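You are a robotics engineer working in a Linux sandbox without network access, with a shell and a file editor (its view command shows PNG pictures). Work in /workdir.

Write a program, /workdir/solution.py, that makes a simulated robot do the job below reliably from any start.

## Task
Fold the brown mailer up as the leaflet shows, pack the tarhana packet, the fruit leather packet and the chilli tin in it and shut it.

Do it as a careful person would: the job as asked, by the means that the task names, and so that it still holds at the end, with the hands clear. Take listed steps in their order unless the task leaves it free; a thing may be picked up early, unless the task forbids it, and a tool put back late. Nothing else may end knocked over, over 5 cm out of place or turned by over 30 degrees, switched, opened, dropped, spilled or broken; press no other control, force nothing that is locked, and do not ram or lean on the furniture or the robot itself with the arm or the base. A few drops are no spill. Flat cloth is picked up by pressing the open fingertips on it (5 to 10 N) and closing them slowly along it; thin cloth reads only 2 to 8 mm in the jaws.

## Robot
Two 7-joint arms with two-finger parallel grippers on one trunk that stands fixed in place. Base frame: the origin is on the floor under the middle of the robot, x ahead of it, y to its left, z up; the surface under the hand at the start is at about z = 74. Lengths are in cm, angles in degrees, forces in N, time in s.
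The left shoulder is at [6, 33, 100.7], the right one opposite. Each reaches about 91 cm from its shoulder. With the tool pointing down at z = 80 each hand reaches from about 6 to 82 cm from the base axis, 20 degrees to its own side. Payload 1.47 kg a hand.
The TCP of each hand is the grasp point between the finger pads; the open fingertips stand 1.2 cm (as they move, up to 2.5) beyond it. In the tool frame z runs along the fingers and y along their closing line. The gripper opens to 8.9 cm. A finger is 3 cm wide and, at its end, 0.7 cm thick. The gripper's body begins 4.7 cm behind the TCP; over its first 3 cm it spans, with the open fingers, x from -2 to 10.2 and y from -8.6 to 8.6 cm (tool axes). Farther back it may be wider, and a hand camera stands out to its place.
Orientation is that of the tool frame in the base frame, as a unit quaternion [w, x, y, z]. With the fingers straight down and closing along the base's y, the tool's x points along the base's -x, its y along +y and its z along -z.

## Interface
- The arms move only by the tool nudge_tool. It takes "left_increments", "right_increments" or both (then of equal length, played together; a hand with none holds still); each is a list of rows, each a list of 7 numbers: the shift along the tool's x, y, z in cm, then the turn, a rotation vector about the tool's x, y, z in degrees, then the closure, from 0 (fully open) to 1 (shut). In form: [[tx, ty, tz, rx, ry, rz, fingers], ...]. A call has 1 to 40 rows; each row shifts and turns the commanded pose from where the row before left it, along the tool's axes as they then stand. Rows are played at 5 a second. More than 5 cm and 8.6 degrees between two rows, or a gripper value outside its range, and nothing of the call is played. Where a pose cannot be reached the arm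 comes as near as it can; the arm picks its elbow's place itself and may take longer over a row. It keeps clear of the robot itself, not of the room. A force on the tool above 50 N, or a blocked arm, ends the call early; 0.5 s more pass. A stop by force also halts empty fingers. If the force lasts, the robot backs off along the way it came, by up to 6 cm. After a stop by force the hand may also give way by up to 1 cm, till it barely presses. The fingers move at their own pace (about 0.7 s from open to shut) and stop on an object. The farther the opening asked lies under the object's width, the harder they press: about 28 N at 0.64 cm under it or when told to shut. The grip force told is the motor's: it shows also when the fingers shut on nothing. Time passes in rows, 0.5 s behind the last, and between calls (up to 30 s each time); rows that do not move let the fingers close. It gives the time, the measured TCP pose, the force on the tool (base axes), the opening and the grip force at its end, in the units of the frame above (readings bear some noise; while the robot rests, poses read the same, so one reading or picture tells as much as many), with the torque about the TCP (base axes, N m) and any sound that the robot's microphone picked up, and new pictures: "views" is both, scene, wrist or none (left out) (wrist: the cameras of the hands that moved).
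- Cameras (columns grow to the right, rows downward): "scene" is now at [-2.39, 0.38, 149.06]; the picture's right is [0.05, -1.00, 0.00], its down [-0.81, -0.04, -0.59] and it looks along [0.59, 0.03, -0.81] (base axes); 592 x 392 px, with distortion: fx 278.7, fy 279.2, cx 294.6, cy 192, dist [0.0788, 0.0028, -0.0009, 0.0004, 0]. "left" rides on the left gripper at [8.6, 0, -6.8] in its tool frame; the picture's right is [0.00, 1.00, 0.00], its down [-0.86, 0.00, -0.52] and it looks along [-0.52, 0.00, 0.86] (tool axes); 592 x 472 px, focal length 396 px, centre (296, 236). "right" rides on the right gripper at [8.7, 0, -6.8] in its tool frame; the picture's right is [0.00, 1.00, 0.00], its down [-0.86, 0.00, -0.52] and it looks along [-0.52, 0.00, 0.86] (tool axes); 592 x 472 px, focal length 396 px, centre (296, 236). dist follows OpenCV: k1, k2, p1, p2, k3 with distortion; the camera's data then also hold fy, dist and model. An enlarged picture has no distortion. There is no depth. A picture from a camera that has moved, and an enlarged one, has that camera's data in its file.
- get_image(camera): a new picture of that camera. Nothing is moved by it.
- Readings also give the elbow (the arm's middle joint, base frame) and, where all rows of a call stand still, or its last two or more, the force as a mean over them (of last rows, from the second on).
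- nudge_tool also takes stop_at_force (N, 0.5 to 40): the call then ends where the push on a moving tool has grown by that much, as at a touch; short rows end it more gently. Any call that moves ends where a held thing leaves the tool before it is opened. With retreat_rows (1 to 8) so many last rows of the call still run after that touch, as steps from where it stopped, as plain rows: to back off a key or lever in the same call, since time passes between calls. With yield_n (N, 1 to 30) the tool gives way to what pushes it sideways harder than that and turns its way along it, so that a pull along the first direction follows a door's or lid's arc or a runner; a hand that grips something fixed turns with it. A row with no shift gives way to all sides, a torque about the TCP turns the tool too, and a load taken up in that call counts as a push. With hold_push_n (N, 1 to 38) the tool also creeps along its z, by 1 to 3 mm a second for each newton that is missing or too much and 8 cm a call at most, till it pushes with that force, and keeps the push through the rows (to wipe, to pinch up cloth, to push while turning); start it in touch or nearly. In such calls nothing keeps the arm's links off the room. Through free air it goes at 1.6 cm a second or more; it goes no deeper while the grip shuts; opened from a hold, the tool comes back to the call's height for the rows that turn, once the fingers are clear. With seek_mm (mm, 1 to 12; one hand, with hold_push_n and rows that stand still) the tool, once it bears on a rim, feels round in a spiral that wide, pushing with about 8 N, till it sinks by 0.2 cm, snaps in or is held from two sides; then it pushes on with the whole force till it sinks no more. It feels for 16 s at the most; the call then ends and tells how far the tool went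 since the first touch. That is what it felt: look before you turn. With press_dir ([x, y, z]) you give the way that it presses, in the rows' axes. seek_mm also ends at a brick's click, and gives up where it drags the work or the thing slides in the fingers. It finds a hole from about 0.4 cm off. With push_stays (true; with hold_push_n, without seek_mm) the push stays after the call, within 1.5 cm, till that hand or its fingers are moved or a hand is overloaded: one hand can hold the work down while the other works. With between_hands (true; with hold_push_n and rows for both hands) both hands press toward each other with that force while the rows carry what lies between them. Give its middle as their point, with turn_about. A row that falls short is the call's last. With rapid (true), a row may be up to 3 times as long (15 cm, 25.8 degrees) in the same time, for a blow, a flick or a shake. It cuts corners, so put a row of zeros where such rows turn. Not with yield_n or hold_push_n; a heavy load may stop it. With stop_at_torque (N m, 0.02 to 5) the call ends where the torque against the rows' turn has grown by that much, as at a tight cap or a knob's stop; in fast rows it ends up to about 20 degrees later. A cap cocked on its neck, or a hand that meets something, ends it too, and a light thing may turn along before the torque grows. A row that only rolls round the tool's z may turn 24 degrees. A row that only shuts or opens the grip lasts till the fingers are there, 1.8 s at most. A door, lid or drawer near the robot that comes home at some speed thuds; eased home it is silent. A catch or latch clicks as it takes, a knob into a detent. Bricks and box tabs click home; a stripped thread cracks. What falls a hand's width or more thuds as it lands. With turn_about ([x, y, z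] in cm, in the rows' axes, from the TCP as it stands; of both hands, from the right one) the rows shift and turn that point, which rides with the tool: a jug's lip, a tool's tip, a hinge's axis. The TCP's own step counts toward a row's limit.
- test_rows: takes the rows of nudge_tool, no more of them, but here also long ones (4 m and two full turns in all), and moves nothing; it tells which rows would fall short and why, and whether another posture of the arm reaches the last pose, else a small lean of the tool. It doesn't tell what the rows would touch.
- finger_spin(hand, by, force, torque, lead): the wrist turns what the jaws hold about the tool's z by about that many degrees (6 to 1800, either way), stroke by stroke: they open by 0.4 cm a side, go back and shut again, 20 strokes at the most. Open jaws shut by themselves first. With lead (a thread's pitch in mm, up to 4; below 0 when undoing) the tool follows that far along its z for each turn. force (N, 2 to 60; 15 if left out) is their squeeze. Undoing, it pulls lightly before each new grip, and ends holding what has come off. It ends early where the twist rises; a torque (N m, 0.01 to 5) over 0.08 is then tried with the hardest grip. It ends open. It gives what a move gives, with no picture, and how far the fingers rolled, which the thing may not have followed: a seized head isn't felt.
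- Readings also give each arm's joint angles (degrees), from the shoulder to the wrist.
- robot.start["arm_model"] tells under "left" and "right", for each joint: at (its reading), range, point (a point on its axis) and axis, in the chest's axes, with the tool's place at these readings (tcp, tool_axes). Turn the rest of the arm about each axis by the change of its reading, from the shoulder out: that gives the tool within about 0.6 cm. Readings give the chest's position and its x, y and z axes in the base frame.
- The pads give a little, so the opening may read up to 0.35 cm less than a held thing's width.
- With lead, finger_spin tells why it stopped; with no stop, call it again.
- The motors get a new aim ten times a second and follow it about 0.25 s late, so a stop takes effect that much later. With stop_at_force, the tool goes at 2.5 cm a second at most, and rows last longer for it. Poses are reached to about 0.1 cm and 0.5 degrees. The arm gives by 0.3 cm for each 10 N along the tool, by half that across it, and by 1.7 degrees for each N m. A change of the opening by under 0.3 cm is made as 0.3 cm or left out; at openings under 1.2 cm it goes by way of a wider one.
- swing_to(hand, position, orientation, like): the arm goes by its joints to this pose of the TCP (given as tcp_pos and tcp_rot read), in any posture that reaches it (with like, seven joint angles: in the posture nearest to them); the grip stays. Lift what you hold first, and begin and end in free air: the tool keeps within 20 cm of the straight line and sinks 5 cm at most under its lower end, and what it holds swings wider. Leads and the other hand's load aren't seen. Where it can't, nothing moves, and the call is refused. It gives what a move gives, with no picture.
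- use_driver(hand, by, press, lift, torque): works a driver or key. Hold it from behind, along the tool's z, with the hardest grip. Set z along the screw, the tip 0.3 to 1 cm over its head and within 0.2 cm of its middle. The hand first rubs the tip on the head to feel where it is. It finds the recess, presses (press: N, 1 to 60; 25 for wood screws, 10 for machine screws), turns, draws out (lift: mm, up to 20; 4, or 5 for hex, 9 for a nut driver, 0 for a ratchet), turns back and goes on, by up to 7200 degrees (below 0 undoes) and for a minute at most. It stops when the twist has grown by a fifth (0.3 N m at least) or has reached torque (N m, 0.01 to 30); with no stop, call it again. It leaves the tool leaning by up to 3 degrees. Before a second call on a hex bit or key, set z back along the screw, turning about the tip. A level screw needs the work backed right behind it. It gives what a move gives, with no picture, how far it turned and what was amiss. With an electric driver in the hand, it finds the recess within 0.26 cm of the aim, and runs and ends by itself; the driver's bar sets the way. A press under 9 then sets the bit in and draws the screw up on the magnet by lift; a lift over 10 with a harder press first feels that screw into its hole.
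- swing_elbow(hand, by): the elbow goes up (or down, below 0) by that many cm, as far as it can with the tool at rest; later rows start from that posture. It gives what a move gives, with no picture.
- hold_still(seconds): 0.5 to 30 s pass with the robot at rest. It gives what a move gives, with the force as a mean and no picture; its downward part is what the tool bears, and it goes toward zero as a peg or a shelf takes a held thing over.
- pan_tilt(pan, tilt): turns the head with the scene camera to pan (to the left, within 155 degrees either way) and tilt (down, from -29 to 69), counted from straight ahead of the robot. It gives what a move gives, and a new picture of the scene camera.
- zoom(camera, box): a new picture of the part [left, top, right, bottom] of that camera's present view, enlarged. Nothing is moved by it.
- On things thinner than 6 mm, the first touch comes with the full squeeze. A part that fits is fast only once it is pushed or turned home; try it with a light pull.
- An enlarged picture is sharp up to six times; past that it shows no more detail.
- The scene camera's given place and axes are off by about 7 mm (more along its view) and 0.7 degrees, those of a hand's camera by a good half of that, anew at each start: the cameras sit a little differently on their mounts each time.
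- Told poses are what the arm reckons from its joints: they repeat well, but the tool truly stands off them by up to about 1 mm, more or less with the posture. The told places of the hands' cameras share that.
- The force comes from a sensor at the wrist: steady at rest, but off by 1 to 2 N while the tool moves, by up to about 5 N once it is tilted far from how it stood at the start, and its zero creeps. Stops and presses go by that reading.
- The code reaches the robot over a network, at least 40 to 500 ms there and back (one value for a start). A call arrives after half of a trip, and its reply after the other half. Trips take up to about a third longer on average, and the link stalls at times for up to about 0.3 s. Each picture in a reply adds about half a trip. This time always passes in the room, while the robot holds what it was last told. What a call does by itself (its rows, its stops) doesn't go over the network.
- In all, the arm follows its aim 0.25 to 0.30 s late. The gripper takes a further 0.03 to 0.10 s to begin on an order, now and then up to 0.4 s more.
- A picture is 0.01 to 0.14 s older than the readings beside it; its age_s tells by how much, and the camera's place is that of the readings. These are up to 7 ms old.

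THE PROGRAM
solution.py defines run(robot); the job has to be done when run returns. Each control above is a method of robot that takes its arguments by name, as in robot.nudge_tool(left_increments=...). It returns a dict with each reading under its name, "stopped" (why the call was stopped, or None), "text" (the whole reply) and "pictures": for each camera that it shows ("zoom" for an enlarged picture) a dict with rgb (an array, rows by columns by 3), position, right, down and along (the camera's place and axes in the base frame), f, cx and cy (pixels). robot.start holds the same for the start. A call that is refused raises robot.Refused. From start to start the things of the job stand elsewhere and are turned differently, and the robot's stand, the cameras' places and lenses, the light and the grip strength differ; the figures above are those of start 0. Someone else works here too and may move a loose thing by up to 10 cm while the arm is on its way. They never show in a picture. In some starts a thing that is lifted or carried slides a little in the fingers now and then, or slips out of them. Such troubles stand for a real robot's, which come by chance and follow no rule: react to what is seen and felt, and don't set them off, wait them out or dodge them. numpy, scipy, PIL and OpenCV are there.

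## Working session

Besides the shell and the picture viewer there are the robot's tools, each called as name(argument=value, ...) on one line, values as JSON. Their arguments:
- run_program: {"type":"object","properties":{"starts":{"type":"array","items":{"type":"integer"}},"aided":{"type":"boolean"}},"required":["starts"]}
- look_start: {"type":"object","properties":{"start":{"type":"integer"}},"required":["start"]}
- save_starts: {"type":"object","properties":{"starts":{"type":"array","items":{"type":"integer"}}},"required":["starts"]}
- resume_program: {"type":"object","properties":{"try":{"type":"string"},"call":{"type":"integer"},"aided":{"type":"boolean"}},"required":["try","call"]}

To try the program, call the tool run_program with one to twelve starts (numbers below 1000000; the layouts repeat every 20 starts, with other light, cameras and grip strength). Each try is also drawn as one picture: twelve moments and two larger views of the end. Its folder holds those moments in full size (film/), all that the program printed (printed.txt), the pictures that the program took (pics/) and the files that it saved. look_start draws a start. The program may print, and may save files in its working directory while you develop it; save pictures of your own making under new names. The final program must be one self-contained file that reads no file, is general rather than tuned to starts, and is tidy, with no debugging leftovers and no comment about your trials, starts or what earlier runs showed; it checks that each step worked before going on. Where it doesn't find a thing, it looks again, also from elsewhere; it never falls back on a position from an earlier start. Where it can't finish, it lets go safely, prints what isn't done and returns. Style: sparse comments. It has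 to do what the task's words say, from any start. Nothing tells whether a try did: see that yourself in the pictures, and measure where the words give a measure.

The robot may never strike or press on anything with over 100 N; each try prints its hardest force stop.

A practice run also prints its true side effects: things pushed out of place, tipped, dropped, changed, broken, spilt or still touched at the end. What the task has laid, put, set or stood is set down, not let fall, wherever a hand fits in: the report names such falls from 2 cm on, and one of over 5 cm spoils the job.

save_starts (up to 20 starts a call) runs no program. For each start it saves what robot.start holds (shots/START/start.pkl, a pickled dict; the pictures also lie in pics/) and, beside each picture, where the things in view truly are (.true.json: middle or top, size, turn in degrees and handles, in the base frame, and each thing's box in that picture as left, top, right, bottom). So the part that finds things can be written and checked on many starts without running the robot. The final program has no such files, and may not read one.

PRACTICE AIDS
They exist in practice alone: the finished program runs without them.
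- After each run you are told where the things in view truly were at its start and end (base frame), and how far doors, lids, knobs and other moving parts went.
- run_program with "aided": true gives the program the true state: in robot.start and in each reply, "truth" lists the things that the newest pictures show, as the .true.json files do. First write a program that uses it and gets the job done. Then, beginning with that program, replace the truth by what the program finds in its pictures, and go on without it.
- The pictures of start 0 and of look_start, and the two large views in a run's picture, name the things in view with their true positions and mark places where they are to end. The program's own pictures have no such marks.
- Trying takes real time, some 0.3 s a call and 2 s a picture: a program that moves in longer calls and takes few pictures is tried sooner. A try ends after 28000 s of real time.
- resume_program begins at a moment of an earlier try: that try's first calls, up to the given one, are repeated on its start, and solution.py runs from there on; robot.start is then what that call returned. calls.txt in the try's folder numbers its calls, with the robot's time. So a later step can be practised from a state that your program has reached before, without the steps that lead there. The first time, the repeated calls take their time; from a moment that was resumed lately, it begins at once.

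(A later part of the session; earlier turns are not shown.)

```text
truly, parts that move: brown mailer right lid wing turns from 90 (shut) to 0 (open) degrees: 0 at the start, 0 to 157.6 on the way, 91.2 at the end; brown mailer right front ear turns from 90 (shut) to 0 (open) degrees: -0 at the start, -7.3 to 147.8 on the way, 89.5 at the end; brown mailer right inner wall turns from 90 (shut) to 0 (open) degrees: 0 at the start, 0 to 108.7 on the way, 92.8 at the end; brown mailer right wall top turns from 90 (shut) to 0 (open) degrees: 0 at the start, 0 to 98.6 on the way, 86.5 at the end; brown mailer tuck flap turns from 90 (shut) to 0 (open) degrees: -0 at the start, -1 to 108 on the way, 88.6 at the end; brown mailer lid turns from 90 (shut) to 0 (open) degrees: -0 at the start, -37.9 to 91 on the way, 90.9 at the end; brown mailer right outer wall turns from 90 (shut) to 0 (open) degrees: 0 at the start, 0 to 90.5 on the way, 89.5 at the end; brown mailer right back ear turns from 90 (shut) to 0 (open) degrees: 0 at the start, -62.7 to 149.1 on the way, 89.5 at the end
[478 917s] END close_lid

start 315: the program ran to its end; ended at 1092 s after 492 calls; force stops 0; side effects: none; picture: runs/068_start315/film.png
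truly, at the start (base frame, cm): brown mailer middle [70.0, 8.2, 74.1], turned 113.0 degrees; tarhana packet middle [70.6, 31.7, 75.4], turned 161.0 degrees; brown mailer inside top [69.7, 8.0, 74.3], turned 113.0 degrees; fruit leather packet middle [52.2, 22.5, 75.0], turned 52.0 degrees; chilli tin middle [61.2, -33.7, 75.5], turned -119.0 degrees; brown mailer right inner wall middle [63.0, 25.0, 74.1], turned to 0.0 degrees (shut 90.0, open 0.0); brown mailer right wall top middle [64.2, 22.2, 74.1], turned to 0.0 degrees (shut 90.0, open 0.0); brown mailer right outer wall middle [65.4, 19.4, 74.1], turned to 0.0 degrees (shut 90.0, open 0.0); brown mailer right back ear middle [57.4, 15.6, 74.1], turned to 0.0 degrees (shut 90.0, open 0.0); brown mailer right front ear middle [73.6, 22.4, 74.1], turned to -0.0 degrees (shut 90.0, open 0.0); brown mailer right lid wing middle [49.7, 10.7, 74.1], turned to 0.0 degrees (shut 90.0, open 0.0); brown mailer left lid wing middle [57.6, -8.1, 74.1], turned to 0.0 degrees (shut 90.0, open 0.0); brown mailer tuck flap middle [46.0, -1.8, 74.1], turned to -0.0 degrees (shut 90.0, open 0.0); brown mailer back wall middle [61.8, 4.7, 74.1], turned to -0.0 degrees (shut 90.0, open 0.0); brown mailer lid middle [53.8, 1.4, 74.1], turned to -0.0 degrees (shut 90.0, open 0.0); brown mailer front wall middle [78.2, 11.6, 74.1], turned to 0.0 degrees (shut 90.0, open 0.0)
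truly, at the end (base frame, cm): brown mailer middle [46.4, 0.3, 74.1], turned -93.0 degrees; fruit leather packet middle [47.1, 2.4, 78.1], turned 177.0 degrees; brown mailer right wall top middle [45.9, -8.8, 79.7], turned to 82.4 degrees (shut 90.0, open 0.0); brown mailer right outer wall middle [45.9, -9.1, 76.9], turned to 89.5 degrees (shut 90.0, open 0.0); brown mailer right lid wing middle [45.9, -8.0, 77.4], turned to 88.9 degrees (shut 90.0, open 0.0); brown mailer right inner wall middle [46.0, -8.4, 77.0], turned to 96.8 degrees (shut 90.0, open 0.0); brown mailer right front ear middle [42.5, -8.6, 76.8], turned to 89.5 degrees (shut 90.0, open 0.0); brown mailer left wall top middle [46.9, 9.3, 79.6], turned to 90.7 degrees (shut 90.0, open 0.0); brown mailer lid middle [46.4, 0.3, 79.4], turned to 90.8 degrees (shut 90.0, open 0.0); brown mailer left front ear middle [43.4, 9.4, 76.8], turned to 89.5 degrees (shut 90.0, open 0.0); brown mailer left outer wall middle [46.9, 9.6, 76.9], turned to 89.5 degrees (shut 90.0, open 0.0); brown mailer left lid wing middle [46.8, 8.4, 77.4], turned to 92.8 degrees (shut 90.0, open 0.0); brown mailer left inner wall middle [46.9, 8.9, 76.9], turned to 88.5 degrees (shut 90.0, open 0.0); brown mailer back wall middle [52.5, -0.1, 76.9], turned to 91.4 degrees (shut 90.0, open 0.0); brown mailer tuck flap middle [40.5, 0.6, 76.8], turned to 88.7 degrees (shut 90.0, open 0.0); brown mailer front wall middle [40.2, 0.6, 76.9], turned to 89.1 degrees (shut 90.0, open 0.0)
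truly, parts that move: brown mailer right inner wall turns from 90 (shut) to 0 (open) degrees: 0 at the start, 0 to 108.8 on the way, 96.8 at the end; brown mailer right wall top turns from 90 (shut) to 0 (open) degrees: 0 at the start, 0 to 97.7 on the way, 82.4 at the end; brown mailer right outer wall turns from 90 (shut) to 0 (open) degrees: 0 at the start, 0 to 90 on the way, 89.5 at the end; brown mailer right back ear turns from 90 (shut) to 0 (open) degrees: 0 at the start, -63.7 to 144.6 on the way, 89.5 at the end; brown mailer right front ear turns from 90 (shut) to 0 (open) degrees: -0 at the start, -11.3 to 149.8 on the way, 89.5 at the end; brown mailer right lid wing turns from 90 (shut) to 0 (open) degrees: 0 at the start, 0 to 151.8 on the way, 88.9 at the end; brown mailer left lid wing turns from 90 (shut) to 0 (open) degrees: 0 at the start, 0 to 158.7 on the way, 92.8 at the end; brown mailer tuck flap turns from 90 (shut) to 0 (open) degrees: -0 at the start, -0.4 to 110.7 on the way, 88.7 at the end
[492 1091s] END close_lid

start 316: the program ran to its end; ended at 1041 s after 489 calls; force stops 0; side effects: none; picture: runs/068_start316/film.png
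truly, at the start (base frame, cm): brown mailer middle [63.0, -11.8, 74.1], turned 59.0 degrees; tarhana packet middle [51.4, 18.2, 75.4], turned 99.0 degrees; brown mailer inside top [62.6, -11.6, 74.3], turned 59.0 degrees; fruit leather packet middle [68.6, 22.6, 75.0], turned 139.0 degrees; chilli tin middle [64.0, -38.2, 75.5], turned -82.0 degrees; brown mailer left lid wing middle [42.5, -11.5, 74.1], turned to 0.0 degrees (shut 90.0, open 0.0); brown mailer left back ear middle [49.5, -17.4, 74.1], turned to 0.0 degrees (shut 90.0, open 0.0); brown mailer right lid wing middle [52.9, 6.1, 74.1], turned to 0.0 degrees (shut 90.0, open 0.0); brown mailer tuck flap middle [40.6, 1.5, 74.1], turned to -0.0 degrees (shut 90.0, open 0.0); brown mailer lid middle [47.8, -2.8, 74.1], turned to -0.0 degrees (shut 90.0, open 0.0); brown mailer left wall top middle [55.3, -24.9, 74.1], turned to 0.0 degrees (shut 90.0, open 0.0); brown mailer left inner wall middle [53.7, -27.5, 74.1], turned to 0.0 degrees (shut 90.0, open 0.0); brown mailer left outer wall middle [56.8, -22.2, 74.1], turned to 0.0 degrees (shut 90.0, open 0.0); brown mailer back wall middle [55.3, -7.2, 74.1], turned to -0.0 degrees (shut 90.0, open 0.0); brown mailer right back ear middle [61.4, 2.8, 74.1], turned to 0.0 degrees (shut 90.0, open 0.0); brown mailer left front ear middle [64.6, -26.3, 74.1], turned to -0.0 degrees (shut 90.0, open 0.0)
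truly, at the end (base frame, cm): brown mailer middle [50.8, 0.2, 74.1], turned -90.0 degrees; fruit leather packet middle [51.4, 2.5, 78.1], turned 0.0 degrees; brown mailer right wall top middle [50.8, -8.8, 79.7], turned to 83.6 degrees (shut 90.0, open 0.0); brown mailer right outer wall middle [50.8, -9.2, 76.9], turned to 89.5 degrees (shut 90.0, open 0.0); brown mailer right lid wing middle [50.8, -8.0, 77.4], turned to 91.2 degrees (shut 90.0, open 0.0); brown mailer right inner wall middle [50.8, -8.4, 77.0], turned to 95.6 degrees (shut 90.0, open 0.0); brown mailer right front ear middle [47.4, -8.8, 76.8], turned to 89.5 degrees (shut 90.0, open 0.0); brown mailer left wall top middle [50.9, 9.2, 79.6], turned to 91.0 degrees (shut 90.0, open 0.0); brown mailer lid middle [50.9, 0.2, 79.4], turned to 91.0 degrees (shut 90.0, open 0.0); brown mailer left outer wall middle [50.9, 9.5, 76.9], turned to 89.5 degrees (shut 90.0, open 0.0); brown mailer left front ear middle [47.4, 9.2, 76.8], turned to 89.5 degrees (shut 90.0, open 0.0); brown mailer left lid wing middle [50.8, 8.3, 77.4], turned to 91.4 degrees (shut 90.0, open 0.0); brown mailer left inner wall middle [50.9, 8.8, 76.9], turned to 88.3 degrees (shut 90.0, open 0.0); brown mailer back wall middle [56.9, 0.2, 76.9], turned to 91.2 degrees (shut 90.0, open 0.0); brown mailer tuck flap middle [44.9, 0.2, 76.8], turned to 88.6 degrees (shut 90.0, open 0.0); brown mailer front wall middle [44.6, 0.2, 76.9], turned to 89.2 degrees (shut 90.0, open 0.0)
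truly, parts that move: brown mailer left lid wing turns from 90 (shut) to 0 (open) degrees: 0 at the start, 0 to 155.5 on the way, 91.4 at the end; brown mailer left back ear turns from 90 (shut) to 0 (open) degrees: 0 at the start, -64.7 to 143.1 on the way, 89.5 at the end; brown mailer right lid wing turns from 90 (shut) to 0 (open) degrees: 0 at the start, 0 to 158.6 on the way, 91.2 at the end; brown mailer tuck flap turns from 90 (shut) to 0 (open) degrees: -0 at the start, -1.1 to 108.1 on the way, 88.6 at the end; brown mailer lid turns from 90 (shut) to 0 (open) degrees: -0 at the start, -37.8 to 91 on the way, 91 at the end; brown mailer left wall top turns from 90 (shut) to 0 (open) degrees: 0 at the start, 0 to 99.3 on the way, 91 at the end; brown mailer left inner wall turns from 90 (shut) to 0 (open) degrees: 0 at the start, 0 to 109.4 on the way, 88.3 at the end; brown mailer left outer wall turns from 90 (shut) to 0 (open) degrees: 0 at the start, -0.1 to 90.5 on the way, 89.5 at the end
[489 1040s] END close_lid

start 317: the program ran to its end; ended at 856 s after 431 calls; force stops 0; side effects: none; picture: runs/068_start317/film.png
truly, at the start (base frame, cm): brown mailer middle [48.2, -0.2, 74.1], turned -83.0 degrees; tarhana packet middle [72.9, 29.5, 75.4], turned 54.0 degrees; brown mailer inside top [48.6, -0.2, 74.3], turned -83.0 degrees; fruit leather packet middle [57.0, 27.2, 75.0], turned -46.0 degrees; chilli tin middle [43.9, -41.4, 75.5], turned -164.0 degrees; brown mailer left inner wall middle [45.9, 17.9, 74.1], turned to 0.0 degrees (shut 90.0, open 0.0); brown mailer left wall top middle [46.3, 14.9, 74.1], turned to 0.0 degrees (shut 90.0, open 0.0); brown mailer left outer wall middle [46.7, 11.8, 74.1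], turned to 0.0 degrees (shut 90.0, open 0.0); brown mailer right front ear middle [41.0, -12.9, 74.1], turned to -0.0 degrees (shut 90.0, open 0.0); brown mailer left back ear middle [55.5, 12.5, 74.1], turned to 0.0 degrees (shut 90.0, open 0.0); brown mailer left front ear middle [38.0, 10.3, 74.1], turned to -0.0 degrees (shut 90.0, open 0.0); brown mailer front wall middle [39.4, -1.3, 74.1], turned to 0.0 degrees (shut 90.0, open 0.0); brown mailer right outer wall middle [49.7, -12.2, 74.1], turned to 0.0 degrees (shut 90.0, open 0.0); brown mailer right wall top middle [50.1, -15.3, 74.1], turned to 0.0 degrees (shut 90.0, open 0.0); brown mailer right inner wall middle [50.5, -18.3, 74.1], turned to 0.0 degrees (shut 90.0, open 0.0); brown mailer left lid wing middle [64.6, 12.2, 74.1], turned to 0.0 degrees (shut 90.0, open 0.0)
truly, at the end (base frame, cm): brown mailer middle [42.9, 0.2, 74.1], turned -93.0 degrees; fruit leather packet middle [43.9, 2.6, 78.1], turned 177.0 degrees; brown mailer right wall top middle [42.4, -8.8, 79.7], turned to 87.4 degrees (shut 90.0, open 0.0); brown mailer right outer wall middle [42.3, -9.1, 76.9], turned to 89.5 degrees (shut 90.0, open 0.0); brown mailer right lid wing middle [42.4, -7.9, 77.4], turned to 91.8 degrees (shut 90.0, open 0.0); brown mailer right inner wall middle [42.4, -8.4, 77.0], turned to 91.8 degrees (shut 90.0, open 0.0); brown mailer right front ear middle [38.9, -8.6, 76.8], turned to 89.5 degrees (shut 90.0, open 0.0); brown mailer left wall top middle [43.4, 9.2, 79.7], turned to 89.3 degrees (shut 90.0, open 0.0); brown mailer lid middle [42.9, 0.2, 79.4], turned to 90.9 degrees (shut 90.0, open 0.0); brown mailer left outer wall middle [43.4, 9.5, 76.9], turned to 89.5 degrees (shut 90.0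, open 0.0); brown mailer left front ear middle [39.9, 9.4, 76.8], turned to 89.5 degrees (shut 90.0, open 0.0); brown mailer left lid wing middle [43.3, 8.4, 77.4], turned to 90.6 degrees (shut 90.0, open 0.0); brown mailer left inner wall middle [43.4, 8.8, 77.0], turned to 89.9 degrees (shut 90.0, open 0.0); brown mailer back wall middle [49.0, -0.2, 76.9], turned to 91.3 degrees (shut 90.0, open 0.0); brown mailer tuck flap middle [37.0, 0.5, 76.8], turned to 88.6 degrees (shut 90.0, open 0.0); brown mailer front wall middle [36.7, 0.6, 76.9], turned to 89.2 degrees (shut 90.0, open 0.0)
truly, parts that move: brown mailer left inner wall turns from 90 (shut) to 0 (open) degrees: 0 at the start, 0 to 103 on the way, 89.9 at the end; brown mailer left wall top turns from 90 (shut) to 0 (open) degrees: 0 at the start, 0 to 98.7 on the way, 89.3 at the end; brown mailer left outer wall turns from 90 (shut) to 0 (open) degrees: 0 at the start, -0.1 to 90.5 on the way, 89.5 at the end; brown mailer right front ear turns from 90 (shut) to 0 (open) degrees: -0 at the start, -10.8 to 149 on the way, 89.5 at the end; brown mailer left back ear turns from 90 (shut) to 0 (open) degrees: 0 at the start, -66.3 to 138.5 on the way, 89.5 at the end; brown mailer left front ear turns from 90 (shut) to 0 (open) degrees: -0 at the start, -10.8 to 150.7 on the way, 89.5 at the end; brown mailer front wall turns from 90 (shut) to 0 (open) degrees: 0 at the start, 0 to 139.8 on the way, 89.2 at the end; brown mailer right outer wall turns from 90 (shut) to 0 (open) degrees: 0 at the start, 0 to 90.5 on the way, 89.5 at the end
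[431 855s] END close_lid

start 318: the program ran to its end; ended at 921 s after 462 calls; force stops 0; side effects: none; picture: runs/068_start318/film.png
truly, at the start (base frame, cm): brown mailer middle [51.5, -13.1, 74.1], turned -105.0 degrees; tarhana packet middle [62.7, 30.6, 75.4], turned -21.0 degrees; brown mailer inside top [51.9, -13.2, 74.3], turned -105.0 degrees; fruit leather packet middle [68.8, 8.5, 75.0], turned 23.0 degrees; chilli tin middle [64.9, -38.6, 75.5], turned 152.0 degrees; brown mailer left front ear middle [46.0, 0.5, 74.1], turned to -0.0 degrees (shut 90.0, open 0.0); brown mailer left inner wall middle [56.2, 4.5, 74.1], turned to 0.0 degrees (shut 90.0, open 0.0); brown mailer right front ear middle [40.0, -22.2, 74.1], turned to -0.0 degrees (shut 90.0, open 0.0); brown mailer left wall top middle [55.4, 1.6, 74.1], turned to 0.0 degrees (shut 90.0, open 0.0); brown mailer right outer wall middle [48.4, -24.8, 74.1], turned to 0.0 degrees (shut 90.0, open 0.0); brown mailer right wall top middle [47.6, -27.8, 74.1], turned to 0.0 degrees (shut 90.0, open 0.0); brown mailer front wall middle [42.9, -10.8, 74.1], turned to 0.0 degrees (shut 90.0, open 0.0); brown mailer left outer wall middle [54.6, -1.4, 74.1], turned to 0.0 degrees (shut 90.0, open 0.0); brown mailer right inner wall middle [46.9, -30.7, 74.1], turned to 0.0 degrees (shut 90.0, open 0.0); brown mailer right back ear middle [57.0, -26.7, 74.1], turned to 0.0 degrees (shut 90.0, open 0.0); brown mailer back wall middle [60.1, -15.4, 74.1], turned to -0.0 degrees (shut 90.0, open 0.0)
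truly, at the end (base frame, cm): brown mailer middle [45.9, -0.5, 74.1], turned -96.0 degrees; fruit leather packet middle [46.9, 1.8, 78.1], turned 174.0 degrees; brown mailer right wall top middle [45.0, -9.5, 79.7], turned to 88.9 degrees (shut 90.0, open 0.0); brown mailer right outer wall middle [44.9, -9.8, 76.9], turned to 89.5 degrees (shut 90.0, open 0.0); brown mailer right lid wing middle [45.0, -8.5, 77.4], turned to 92.6 degrees (shut 90.0, open 0.0); brown mailer right inner wall middle [45.0, -9.1, 77.0], turned to 90.3 degrees (shut 90.0, open 0.0); brown mailer right front ear middle [41.5, -9.1, 76.8], turned to 89.5 degrees (shut 90.0, open 0.0); brown mailer left wall top middle [46.9, 8.5, 79.7], turned to 88.3 degrees (shut 90.0, open 0.0); brown mailer lid middle [45.9, -0.5, 79.4], turned to 90.9 degrees (shut 90.0, open 0.0); brown mailer left front ear middle [43.4, 8.8, 76.8], turned to 89.5 degrees (shut 90.0, open 0.0); brown mailer left outer wall middle [46.9, 8.8, 76.9], turned to 89.5 degrees (shut 90.0, open 0.0); brown mailer left lid wing middle [46.7, 7.7, 77.4], turned to 90.3 degrees (shut 90.0, open 0.0); brown mailer left inner wall middle [46.8, 8.1, 77.0], turned to 90.9 degrees (shut 90.0, open 0.0); brown mailer back wall middle [52.0, -1.1, 76.9], turned to 91.3 degrees (shut 90.0, open 0.0); brown mailer tuck flap middle [40.1, 0.1, 76.8], turned to 88.7 degrees (shut 90.0, open 0.0); brown mailer front wall middle [39.8, 0.2, 76.9], turned to 89.1 degrees (shut 90.0, open 0.0)
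truly, parts that move: brown mailer left front ear turns from 90 (shut) to 0 (open) degrees: -0 at the start, -8.5 to 153.6 on the way, 89.5 at the end; brown mailer left inner wall turns from 90 (shut) to 0 (open) degrees: 0 at the start, 0 to 107.8 on the way, 90.9 at the end; brown mailer right front ear turns from 90 (shut) to 0 (open) degrees: -0 at the start, -8.5 to 149.3 on the way, 89.5 at the end; brown mailer left wall top turns from 90 (shut) to 0 (open) degrees: 0 at the start, 0 to 99.4 on the way, 88.3 at the end; brown mailer right outer wall turns from 90 (shut) to 0 (open) degrees: 0 at the start, 0 to 90.5 on the way, 89.5 at the end; brown mailer right wall top turns from 90 (shut) to 0 (open) degrees: 0 at the start, 0 to 98.8 on the way, 88.9 at the end; brown mailer front wall turns from 90 (shut) to 0 (open) degrees: 0 at the start, 0 to 138.7 on the way, 89.1 at the end; brown mailer left outer wall turns from 90 (shut) to 0 (open) degrees: 0 at the start, -0.1 to 90.5 on the way, 89.5 at the end
[462 921s] END close_lid

start 319: the program ran to its end; ended at 1007 s after 490 calls; force stops 0; side effects: none; picture: runs/068_start319/film.png
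truly, at the start (base frame, cm): brown mailer middle [53.3, 0.2, 74.1], turned 34.0 degrees; tarhana packet middle [59.9, 32.0, 75.4], turned -116.0 degrees; brown mailer inside top [53.1, 0.6, 74.3], turned 34.0 degrees; fruit leather packet middle [77.6, 25.7, 75.0], turned -45.0 degrees; chilli tin middle [56.9, -26.4, 75.5], turned -65.0 degrees; brown mailer left outer wall middle [43.3, -6.6, 74.1], turned to 0.0 degrees (shut 90.0, open 0.0); brown mailer left front ear middle [48.6, -13.6, 74.1], turned to -0.0 degrees (shut 90.0, open 0.0); brown mailer left wall top middle [40.8, -8.4, 74.1], turned to 0.0 degrees (shut 90.0, open 0.0); brown mailer left inner wall middle [38.3, -10.1, 74.1], turned to 0.0 degrees (shut 90.0, open 0.0); brown mailer left back ear middle [38.7, 0.8, 74.1], turned to 0.0 degrees (shut 90.0, open 0.0); brown mailer front wall middle [58.3, -7.1, 74.1], turned to 0.0 degrees (shut 90.0, open 0.0); brown mailer back wall middle [48.3, 7.6, 74.1], turned to -0.0 degrees (shut 90.0, open 0.0); brown mailer tuck flap middle [38.6, 21.7, 74.1], turned to 0.0 degrees (shut 90.0, open 0.0); brown mailer left lid wing middle [34.8, 9.1, 74.1], turned to 0.0 degrees (shut 90.0, open 0.0); brown mailer lid middle [43.3, 14.8, 74.1], turned to -0.0 degrees (shut 90.0, open 0.0); brown mailer right lid wing middle [51.7, 20.7, 74.1], turned to 0.0 degrees (shut 90.0, open 0.0)
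truly, at the end (base frame, cm): brown mailer middle [45.7, -0.1, 74.1], turned -94.0 degrees; fruit leather packet middle [46.5, 2.1, 78.1], turned 176.0 degrees; brown mailer right wall top middle [45.1, -9.1, 79.7], turned to 89.2 degrees (shut 90.0, open 0.0); brown mailer right outer wall middle [45.0, -9.4, 76.9], turned to 89.5 degrees (shut 90.0, open 0.0); brown mailer right lid wing middle [45.1, -8.2, 77.4], turned to 90.7 degrees (shut 90.0, open 0.0); brown mailer right inner wall middle [45.1, -8.7, 77.0], turned to 90.1 degrees (shut 90.0, open 0.0); brown mailer right front ear middle [41.6, -8.8, 76.8], turned to 89.5 degrees (shut 90.0, open 0.0); brown mailer left wall top middle [46.3, 8.9, 79.7], turned to 87.7 degrees (shut 90.0, open 0.0); brown mailer lid middle [45.7, -0.1, 79.4], turned to 90.9 degrees (shut 90.0, open 0.0); brown mailer left front ear middle [42.8, 9.2, 76.8], turned to 89.5 degrees (shut 90.0, open 0.0); brown mailer left outer wall middle [46.3, 9.3, 76.9], turned to 89.5 degrees (shut 90.0, open 0.0); brown mailer left lid wing middle [46.2, 8.0, 77.4], turned to 92.6 degrees (shut 90.0, open 0.0); brown mailer left inner wall middle [46.3, 8.5, 77.0], turned to 91.6 degrees (shut 90.0, open 0.0); brown mailer back wall middle [51.8, -0.5, 76.9], turned to 91.2 degrees (shut 90.0, open 0.0); brown mailer tuck flap middle [39.8, 0.3, 76.8], turned to 88.6 degrees (shut 90.0, open 0.0); brown mailer front wall middle [39.5, 0.3, 76.9], turned to 89.2 degrees (shut 90.0, open 0.0)
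truly, parts that move: brown mailer left outer wall turns from 90 (shut) to 0 (open) degrees: 0 at the start, -0.1 to 90.5 on the way, 89.5 at the end; brown mailer left front ear turns from 90 (shut) to 0 (open) degrees: -0 at the start, -8.1 to 149.2 on the way, 89.5 at the end; brown mailer left wall top turns from 90 (shut) to 0 (open) degrees: 0 at the start, 0 to 98.5 on the way, 87.7 at the end; brown mailer left inner wall turns from 90 (shut) to 0 (open) degrees: 0 at the start, 0 to 109.3 on the way, 91.6 at the end; brown mailer left back ear turns from 90 (shut) to 0 (open) degrees: 0 at the start, -64.9 to 140.6 on the way, 89.5 at the end; brown mailer front wall turns from 90 (shut) to 0 (open) degrees: 0 at the start, 0 to 138.5 on the way, 89.2 at the end; brown mailer back wall turns from 90 (shut) to 0 (open) degrees: -0 at the start, -0 to 158.1 on the way, 91.2 at the end; brown mailer tuck flap turns from 90 (shut) to 0 (open) degrees: 0 at the start, -0.6 to 108.3 on the way, 88.6 at the end
[47 88s] FAILED clear_table Stuck('the fruit leather packet slipped out of the fingers') park:922/check_load:864
[63 116s] FAILED clear_table Stuck('the chilli tin slipped out of the fingers') park:922/check_load:864
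[490 1006s] END close_lid

start 303: the program ran to its end; ended at 1051 s after 501 calls; force stops 0; side effects: none; picture: runs/068_start303/film.png
truly, at the start (base frame, cm): brown mailer middle [43.7, 10.6, 74.1], turned -91.0 degrees; tarhana packet middle [72.2, 21.3, 75.4], turned -19.0 degrees; brown mailer inside top [44.1, 10.5, 74.3], turned -91.0 degrees; fruit leather packet middle [65.0, 40.7, 75.0], turned 21.0 degrees; chilli tin middle [40.7, -18.9, 75.5], turned 109.0 degrees; brown mailer right wall top middle [43.5, -4.6, 74.1], turned to 0.0 degrees (shut 90.0, open 0.0); brown mailer right inner wall middle [43.5, -7.7, 74.1], turned to 0.0 degrees (shut 90.0, open 0.0); brown mailer left inner wall middle [43.9, 28.8, 74.1], turned to 0.0 degrees (shut 90.0, open 0.0); brown mailer right front ear middle [34.8, -1.1, 74.1], turned to -0.0 degrees (shut 90.0, open 0.0); brown mailer right outer wall middle [43.6, -1.5, 74.1], turned to 0.0 degrees (shut 90.0, open 0.0); brown mailer left wall top middle [43.8, 25.7, 74.1], turned to 0.0 degrees (shut 90.0, open 0.0); brown mailer left outer wall middle [43.8, 22.7, 74.1], turned to 0.0 degrees (shut 90.0, open 0.0); brown mailer left front ear middle [35.0, 22.4, 74.1], turned to -0.0 degrees (shut 90.0, open 0.0); brown mailer right back ear middle [52.3, -1.2, 74.1], turned to 0.0 degrees (shut 90.0, open 0.0); brown mailer front wall middle [34.8, 10.6, 74.1], turned to 0.0 degrees (shut 90.0, open 0.0); brown mailer left back ear middle [52.6, 22.2, 74.1], turned to 0.0 degrees (shut 90.0, open 0.0)
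truly, at the end (base frame, cm): brown mailer middle [43.2, 0.1, 74.1], turned -93.0 degrees; fruit leather packet middle [44.2, 2.2, 78.1], turned -4.0 degrees; brown mailer right wall top middle [42.7, -8.9, 79.7], turned to 87.5 degrees (shut 90.0, open 0.0); brown mailer right outer wall middle [42.7, -9.2, 76.9], turned to 89.5 degrees (shut 90.0, open 0.0); brown mailer right lid wing middle [42.7, -7.9, 77.4], turned to 92.7 degrees (shut 90.0, open 0.0); brown mailer right inner wall middle [42.7, -8.5, 77.0], turned to 91.7 degrees (shut 90.0, open 0.0); brown mailer right front ear middle [39.2, -8.6, 76.8], turned to 89.5 degrees (shut 90.0, open 0.0); brown mailer left wall top middle [43.8, 9.2, 79.7], turned to 90.4 degrees (shut 90.0, open 0.0); brown mailer lid middle [43.3, 0.1, 79.4], turned to 91.0 degrees (shut 90.0, open 0.0); brown mailer left front ear middle [40.3, 9.3, 76.8], turned to 89.5 degrees (shut 90.0, open 0.0); brown mailer left outer wall middle [43.8, 9.5, 76.9], turned to 89.5 degrees (shut 90.0, open 0.0); brown mailer left lid wing middle [43.7, 8.3, 77.4], turned to 90.8 degrees (shut 90.0, open 0.0); brown mailer left inner wall middle [43.7, 8.8, 76.9], turned to 88.9 degrees (shut 90.0, open 0.0); brown mailer back wall middle [49.3, -0.2, 76.9], turned to 91.2 degrees (shut 90.0, open 0.0); brown mailer tuck flap middle [37.3, 0.5, 76.8], turned to 88.5 degrees (shut 90.0, open 0.0); brown mailer front wall middle [37.0, 0.5, 76.9], turned to 89.2 degrees (shut 90.0, open 0.0)
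truly, parts that move: brown mailer right wall top turns from 90 (shut) to 0 (open) degrees: 0 at the start, 0 to 98.7 on the way, 87.5 at the end; brown mailer right inner wall turns from 90 (shut) to 0 (open) degrees: 0 at the start, 0 to 109.6 on the way, 91.7 at the end; brown mailer left inner wall turns from 90 (shut) to 0 (open) degrees: 0 at the start, 0 to 99.9 on the way, 88.9 at the end; brown mailer right front ear turns from 90 (shut) to 0 (open) degrees: -0 at the start, -5.7 to 144.8 on the way, 89.5 at the end; brown mailer right outer wall turns from 90 (shut) to 0 (open) degrees: 0 at the start, 0 to 90.5 on the way, 89.5 at the end; brown mailer left wall top turns from 90 (shut) to 0 (open) degrees: 0 at the start, 0 to 99.4 on the way, 90.4 at the end; brown mailer left outer wall turns from 90 (shut) to 0 (open) degrees: 0 at the start, -0.1 to 90.5 on the way, 89.5 at the end; brown mailer left front ear turns from 90 (shut) to 0 (open) degrees: -0 at the start, -5.7 to 154.8 on the way, 89.5 at the end
[272 605s] FAILED pack chilli tin Stuck('the chilli tin slipped out of the fingers') fetch:1393/check_load:864
[346 734s] FAILED pack fruit leather packet Stuck('the fruit leather packet slipped out of the fingers') check_load:864
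[501 1050s] END close_lid

start 334: the program ran to its end; ended at 945 s after 484 calls; force stops 0; side effects: none; picture: runs/068_start334/film.png
truly, at the start (base frame, cm): brown mailer middle [60.4, 1.2, 74.1], turned 161.0 degrees; tarhana packet middle [55.1, 24.9, 75.4], turned 122.0 degrees; brown mailer inside top [60.3, 0.8, 74.3], turned 161.0 degrees; fruit leather packet middle [68.7, 33.1, 75.0], turned -47.0 degrees; chilli tin middle [59.9, -37.8, 75.5], turned 49.0 degrees; brown mailer lid middle [54.7, -15.5, 74.1], turned to -0.0 degrees (shut 90.0, open 0.0); brown mailer tuck flap middle [52.0, -23.4, 74.1], turned to -0.0 degrees (shut 90.0, open 0.0); brown mailer left lid wing middle [64.4, -19.0, 74.1], turned to 0.0 degrees (shut 90.0, open 0.0); brown mailer back wall middle [57.5, -7.2, 74.1], turned to -0.0 degrees (shut 90.0, open 0.0); brown mailer right lid wing middle [45.0, -12.4, 74.1], turned to 0.0 degrees (shut 90.0, open 0.0); brown mailer left back ear middle [68.7, -10.9, 74.1], turned to 0.0 degrees (shut 90.0, open 0.0); brown mailer right front ear middle [52.1, 13.3, 74.1], turned to -0.0 degrees (shut 90.0, open 0.0); brown mailer right back ear middle [46.5, -3.3, 74.1], turned to 0.0 degrees (shut 90.0, open 0.0); brown mailer left outer wall middle [71.9, -2.7, 74.1], turned to 0.0 degrees (shut 90.0, open 0.0); brown mailer right inner wall middle [43.2, 7.1, 74.1], turned to 0.0 degrees (shut 90.0, open 0.0); brown mailer right wall top middle [46.0, 6.1, 74.1], turned to 0.0 degrees (shut 90.0, open 0.0)
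truly, at the end (base frame, cm): brown mailer middle [45.6, 0.3, 74.1], turned -91.0 degrees; fruit leather packet middle [46.4, 2.6, 78.1], turned 179.0 degrees; brown mailer right wall top middle [45.5, -8.7, 79.7], turned to 86.8 degrees (shut 90.0, open 0.0); brown mailer right outer wall middle [45.5, -9.0, 76.9], turned to 89.5 degrees (shut 90.0, open 0.0); brown mailer right lid wing middle [45.4, -7.8, 77.4], turned to 92.1 degrees (shut 90.0, open 0.0); brown mailer right inner wall middle [45.5, -8.3, 77.0], turned to 92.4 degrees (shut 90.0, open 0.0); brown mailer right front ear middle [42.0, -8.6, 76.8], turned to 89.5 degrees (shut 90.0, open 0.0); brown mailer left wall top middle [45.7, 9.4, 79.7], turned to 89.2 degrees (shut 90.0, open 0.0); brown mailer lid middle [45.6, 0.3, 79.4], turned to 91.0 degrees (shut 90.0, open 0.0); brown mailer left outer wall middle [45.7, 9.7, 76.9], turned to 89.5 degrees (shut 90.0, open 0.0); brown mailer left front ear middle [42.2, 9.4, 76.8], turned to 89.5 degrees (shut 90.0, open 0.0); brown mailer left lid wing middle [45.6, 8.5, 77.4], turned to 89.5 degrees (shut 90.0, open 0.0); brown mailer left inner wall middle [45.7, 9.0, 77.0], turned to 90.0 degrees (shut 90.0, open 0.0); brown mailer back wall middle [51.7, 0.3, 76.9], turned to 91.1 degrees (shut 90.0, open 0.0); brown mailer tuck flap middle [39.7, 0.4, 76.8], turned to 88.5 degrees (shut 90.0, open 0.0); brown mailer front wall middle [39.4, 0.4, 76.9], turned to 89.3 degrees (shut 90.0, open 0.0)
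truly, parts that move: brown mailer lid turns from 90 (shut) to 0 (open) degrees: -0 at the start, -37.4 to 91.1 on the way, 91 at the end; brown mailer tuck flap turns from 90 (shut) to 0 (open) degrees: -0 at the start, -1.3 to 107.8 on the way, 88.5 at the end; brown mailer left lid wing turns from 90 (shut) to 0 (open) degrees: 0 at the start, -0.2 to 154.4 on the way, 89.5 at the end; brown mailer back wall turns from 90 (shut) to 0 (open) degrees: -0 at the start, -0 to 158.8 on the way, 91.1 at the end; brown mailer right lid wing turns from 90 (shut) to 0 (open) degrees: 0 at the start, 0 to 158.1 on the way, 92.1 at the end; brown mailer left back ear turns from 90 (shut) to 0 (open) degrees: 0 at the start, -67.1 to 137.4 on the way, 89.5 at the end; brown mailer right front ear turns from 90 (shut) to 0 (open) degrees: -0 at the start, -7.8 to 152.1 on the way, 89.5 at the end; brown mailer right back ear turns from 90 (shut) to 0 (open) degrees: 0 at the start, -67.1 to 143.4 on the way, 89.5 at the end
[484 944s] END close_lid

start 337: the program ran to its end; ended at 901 s after 437 calls; force stops 0; side effects: none; picture: runs/068_start337/film.png
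truly, at the start (base frame, cm): brown mailer middle [48.2, -0.2, 74.1], turned -83.0 degrees; tarhana packet middle [72.9, 29.4, 75.4], turned 54.0 degrees; brown mailer inside top [48.6, -0.2, 74.3], turned -83.0 degrees; fruit leather packet middle [57.0, 27.2, 75.0], turned -46.0 degrees; chilli tin middle [43.9, -41.4, 75.5], turned -164.0 degrees; brown mailer right front ear middle [41.0, -12.9, 74.1], turned to -0.0 degrees (shut 90.0, open 0.0); brown mailer right outer wall middle [49.7, -12.2, 74.1], turned to 0.0 degrees (shut 90.0, open 0.0); brown mailer right wall top middle [50.1, -15.3, 74.1], turned to 0.0 degrees (shut 90.0, open 0.0); brown mailer right inner wall middle [50.5, -18.3, 74.1], turned to 0.0 degrees (shut 90.0, open 0.0); brown mailer left inner wall middle [45.9, 17.9, 74.1], turned to 0.0 degrees (shut 90.0, open 0.0); brown mailer left wall top middle [46.3, 14.9, 74.1], turned to 0.0 degrees (shut 90.0, open 0.0); brown mailer front wall middle [39.4, -1.3, 74.1], turned to 0.0 degrees (shut 90.0, open 0.0); brown mailer left outer wall middle [46.7, 11.8, 74.1], turned to 0.0 degrees (shut 90.0, open 0.0); brown mailer right back ear middle [58.4, -10.7, 74.1], turned to 0.0 degrees (shut 90.0, open 0.0); brown mailer left front ear middle [38.0, 10.3, 74.1], turned to -0.0 degrees (shut 90.0, open 0.0); brown mailer left back ear middle [55.5, 12.5, 74.1], turned to 0.0 degrees (shut 90.0, open 0.0)
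truly, at the end (base frame, cm): brown mailer middle [44.2, -0.2, 74.1], turned -91.0 degrees; fruit leather packet middle [45.2, 2.1, 78.1], turned -1.0 degrees; brown mailer right wall top middle [44.1, -9.2, 79.7], turned to 86.7 degrees (shut 90.0, open 0.0); brown mailer right outer wall middle [44.1, -9.5, 76.9], turned to 89.5 degrees (shut 90.0, open 0.0); brown mailer right lid wing middle [44.0, -8.3, 77.4], turned to 92.2 degrees (shut 90.0, open 0.0); brown mailer right inner wall middle [44.1, -8.8, 77.0], turned to 92.5 degrees (shut 90.0, open 0.0); brown mailer right front ear middle [40.6, -9.1, 76.8], turned to 89.5 degrees (shut 90.0, open 0.0); brown mailer left wall top middle [44.3, 8.8, 79.7], turned to 88.8 degrees (shut 90.0, open 0.0); brown mailer lid middle [44.2, -0.2, 79.4], turned to 90.9 degrees (shut 90.0, open 0.0); brown mailer left outer wall middle [44.3, 9.2, 76.9], turned to 89.5 degrees (shut 90.0, open 0.0); brown mailer left front ear middle [40.9, 8.9, 76.8], turned to 89.5 degrees (shut 90.0, open 0.0); brown mailer left lid wing middle [44.3, 8.0, 77.4], turned to 90.6 degrees (shut 90.0, open 0.0); brown mailer left inner wall middle [44.3, 8.5, 77.0], turned to 90.5 degrees (shut 90.0, open 0.0); brown mailer back wall middle [50.3, -0.3, 76.9], turned to 91.3 degrees (shut 90.0, open 0.0); brown mailer tuck flap middle [38.3, -0.1, 76.8], turned to 88.6 degrees (shut 90.0, open 0.0); brown mailer front wall middle [38.0, -0.1, 76.9], turned to 89.2 degrees (shut 90.0, open 0.0)
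truly, parts that move: brown mailer right front ear turns from 90 (shut) to 0 (open) degrees: -0 at the start, -11.5 to 151.4 on the way, 89.5 at the end; brown mailer right outer wall turns from 90 (shut) to 0 (open) degrees: 0 at the start, 0 to 90.5 on the way, 89.5 at the end; brown mailer right wall top turns from 90 (shut) to 0 (open) degrees: 0 at the start, 0 to 99 on the way, 86.7 at the end; brown mailer right inner wall turns from 90 (shut) to 0 (open) degrees: 0 at the start, 0 to 109.2 on the way, 92.5 at the end; brown mailer left inner wall turns from 90 (shut) to 0 (open) degrees: 0 at the start, 0 to 108.5 on the way, 90.5 at the end; brown mailer left wall top turns from 90 (shut) to 0 (open) degrees: 0 at the start, 0 to 99.4 on the way, 88.8 at the end; brown mailer front wall turns from 90 (shut) to 0 (open) degrees: 0 at the start, 0 to 140.1 on the way, 89.2 at the end; brown mailer left outer wall turns from 90 (shut) to 0 (open) degrees: 0 at the start, -0.1 to 90.5 on the way, 89.5 at the end
[325 681s] FAILED pack fruit leather packet Stuck('the fruit leather packet slipped out of the fingers') fetch:1393/check_load:864
[437 900s] END close_lid

start 338: the program ran to its end; ended at 1380 s after 771 calls; force stops 1, the hardest at 57 N; side effects: none; picture: runs/068_start338/film.png
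truly, at the start (base frame, cm): brown mailer middle [51.5, -13.1, 74.1], turned -105.0 degrees; tarhana packet middle [62.7, 30.6, 75.4], turned -21.0 degrees; brown mailer inside top [51.9, -13.2, 74.3], turned -105.0 degrees; fruit leather packet middle [68.8, 8.5, 75.0], turned 23.0 degrees; chilli tin middle [64.9, -38.6, 75.5], turned 152.0 degrees; brown mailer right inner wall middle [46.9, -30.7, 74.1], turned to 0.0 degrees (shut 90.0, open 0.0); brown mailer right wall top middle [47.6, -27.8, 74.1], turned to 0.0 degrees (shut 90.0, open 0.0); brown mailer right outer wall middle [48.4, -24.8, 74.1], turned to 0.0 degrees (shut 90.0, open 0.0); brown mailer right back ear middle [57.0, -26.7, 74.1], turned to 0.0 degrees (shut 90.0, open 0.0); brown mailer right front ear middle [40.0, -22.2, 74.1], turned to -0.0 degrees (shut 90.0, open 0.0); brown mailer right lid wing middle [66.1, -27.5, 74.1], turned to 0.0 degrees (shut 90.0, open 0.0); brown mailer back wall middle [60.1, -15.4, 74.1], turned to -0.0 degrees (shut 90.0, open 0.0); brown mailer front wall middle [42.9, -10.8, 74.1], turned to 0.0 degrees (shut 90.0, open 0.0); brown mailer left front ear middle [46.0, 0.5, 74.1], turned to -0.0 degrees (shut 90.0, open 0.0); brown mailer left inner wall middle [56.2, 4.5, 74.1], turned to 0.0 degrees (shut 90.0, open 0.0); brown mailer lid middle [68.6, -17.6, 74.1], turned to -0.0 degrees (shut 90.0, open 0.0)
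truly, at the end (base frame, cm): brown mailer middle [40.7, 1.0, 74.1], turned -112.0 degrees; tarhana packet middle [42.2, 2.5, 75.7], turned 158.0 degrees; brown mailer inside top [41.1, 0.9, 74.3], turned -112.0 degrees; fruit leather packet middle [42.3, 2.6, 78.1], turned 158.0 degrees; chilli tin middle [36.8, -2.1, 75.8], turned -50.0 degrees; brown mailer left lid wing middle [46.5, 7.6, 85.3], turned to 90.0 degrees (shut 90.0, open 0.0); brown mailer right lid wing middle [40.4, -7.6, 85.3], turned to 92.7 degrees (shut 90.0, open 0.0); brown mailer left wall top middle [45.5, 12.9, 78.8], turned to 50.7 degrees (shut 90.0, open 0.0); brown mailer left inner wall middle [44.5, 10.3, 79.5], turned to 69.6 degrees (shut 90.0, open 0.0); brown mailer tuck flap middle [42.1, 0.5, 91.0], turned to 89.2 degrees (shut 90.0, open 0.0); brown mailer left outer wall middle [44.9, 11.3, 76.3], turned to 50.8 degrees (shut 90.0, open 0.0); brown mailer right wall top middle [37.4, -7.3, 79.7], turned to 86.2 degrees (shut 90.0, open 0.0); brown mailer lid middle [45.3, -0.8, 85.5], turned to 9.0 degrees (shut 90.0, open 0.0); brown mailer right outer wall middle [37.3, -7.6, 76.9], turned to 89.5 degrees (shut 90.0, open 0.0); brown mailer right inner wall middle [37.5, -7.0, 77.0], turned to 93.0 degrees (shut 90.0, open 0.0); brown mailer front wall middle [35.0, 3.3, 76.9], turned to 89.7 degrees (shut 90.0, open 0.0)
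truly, parts that move: brown mailer right inner wall turns from 90 (shut) to 0 (open) degrees: 0 at the start, 0 to 109 on the way, 93 at the end; brown mailer right wall top turns from 90 (shut) to 0 (open) degrees: 0 at the start, 0 to 98.6 on the way, 86.2 at the end; brown mailer right outer wall turns from 90 (shut) to 0 (open) degrees: 0 at the start, 0 to 90.5 on the way, 89.5 at the end; brown mailer right back ear turns from 90 (shut) to 0 (open) degrees: 0 at the start, -60.8 to 145.9 on the way, 89.6 at the end; brown mailer right front ear turns from 90 (shut) to 0 (open) degrees: -0 at the start, -5.7 to 152.5 on the way, 89.5 at the end; brown mailer right lid wing turns from 90 (shut) to 0 (open) degrees: 0 at the start, 0 to 159 on the way, 92.7 at the end; brown mailer back wall turns from 90 (shut) to 0 (open) degrees: -0 at the start, -0 to 157 on the way, 91.4 at the end; brown mailer front wall turns from 90 (shut) to 0 (open) degrees: 0 at the start, 0 to 137.4 on the way, 89.7 at the end
[302 648s] FAILED fold_side left Stuck('the tabs of the left wall did not click in') 
[476 965s] FAILED close_lid Stuck('the right hand stopped: stopped in row 25 (right hand): the force on the tool passe move:500
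[523 1033s] FAILED close_lid Stuck('cannot find the mailer') measure_lid:1522/locate:725
[564 1091s] FAILED close_lid Stuck('cannot find the mailer') measure_lid:1522/locate:725
[605 1147s] FAILED close_lid Stuck('cannot find the mailer') measure_lid:1522/locate:725
[646 1205s] FAILED close_lid Stuck('cannot find the mailer') measure_lid:1522/locate:725
[687 1263s] FAILED close_lid Stuck('cannot find the mailer') measure_lid:1522/locate:725
[728 1318s] FAILED close_lid Stuck('cannot find the mailer') measure_lid:1522/locate:725
[769 1374s] FAILED close_lid Stuck('cannot find the mailer') measure_lid:1522/locate:725
[771 1380s] END close_lid
```

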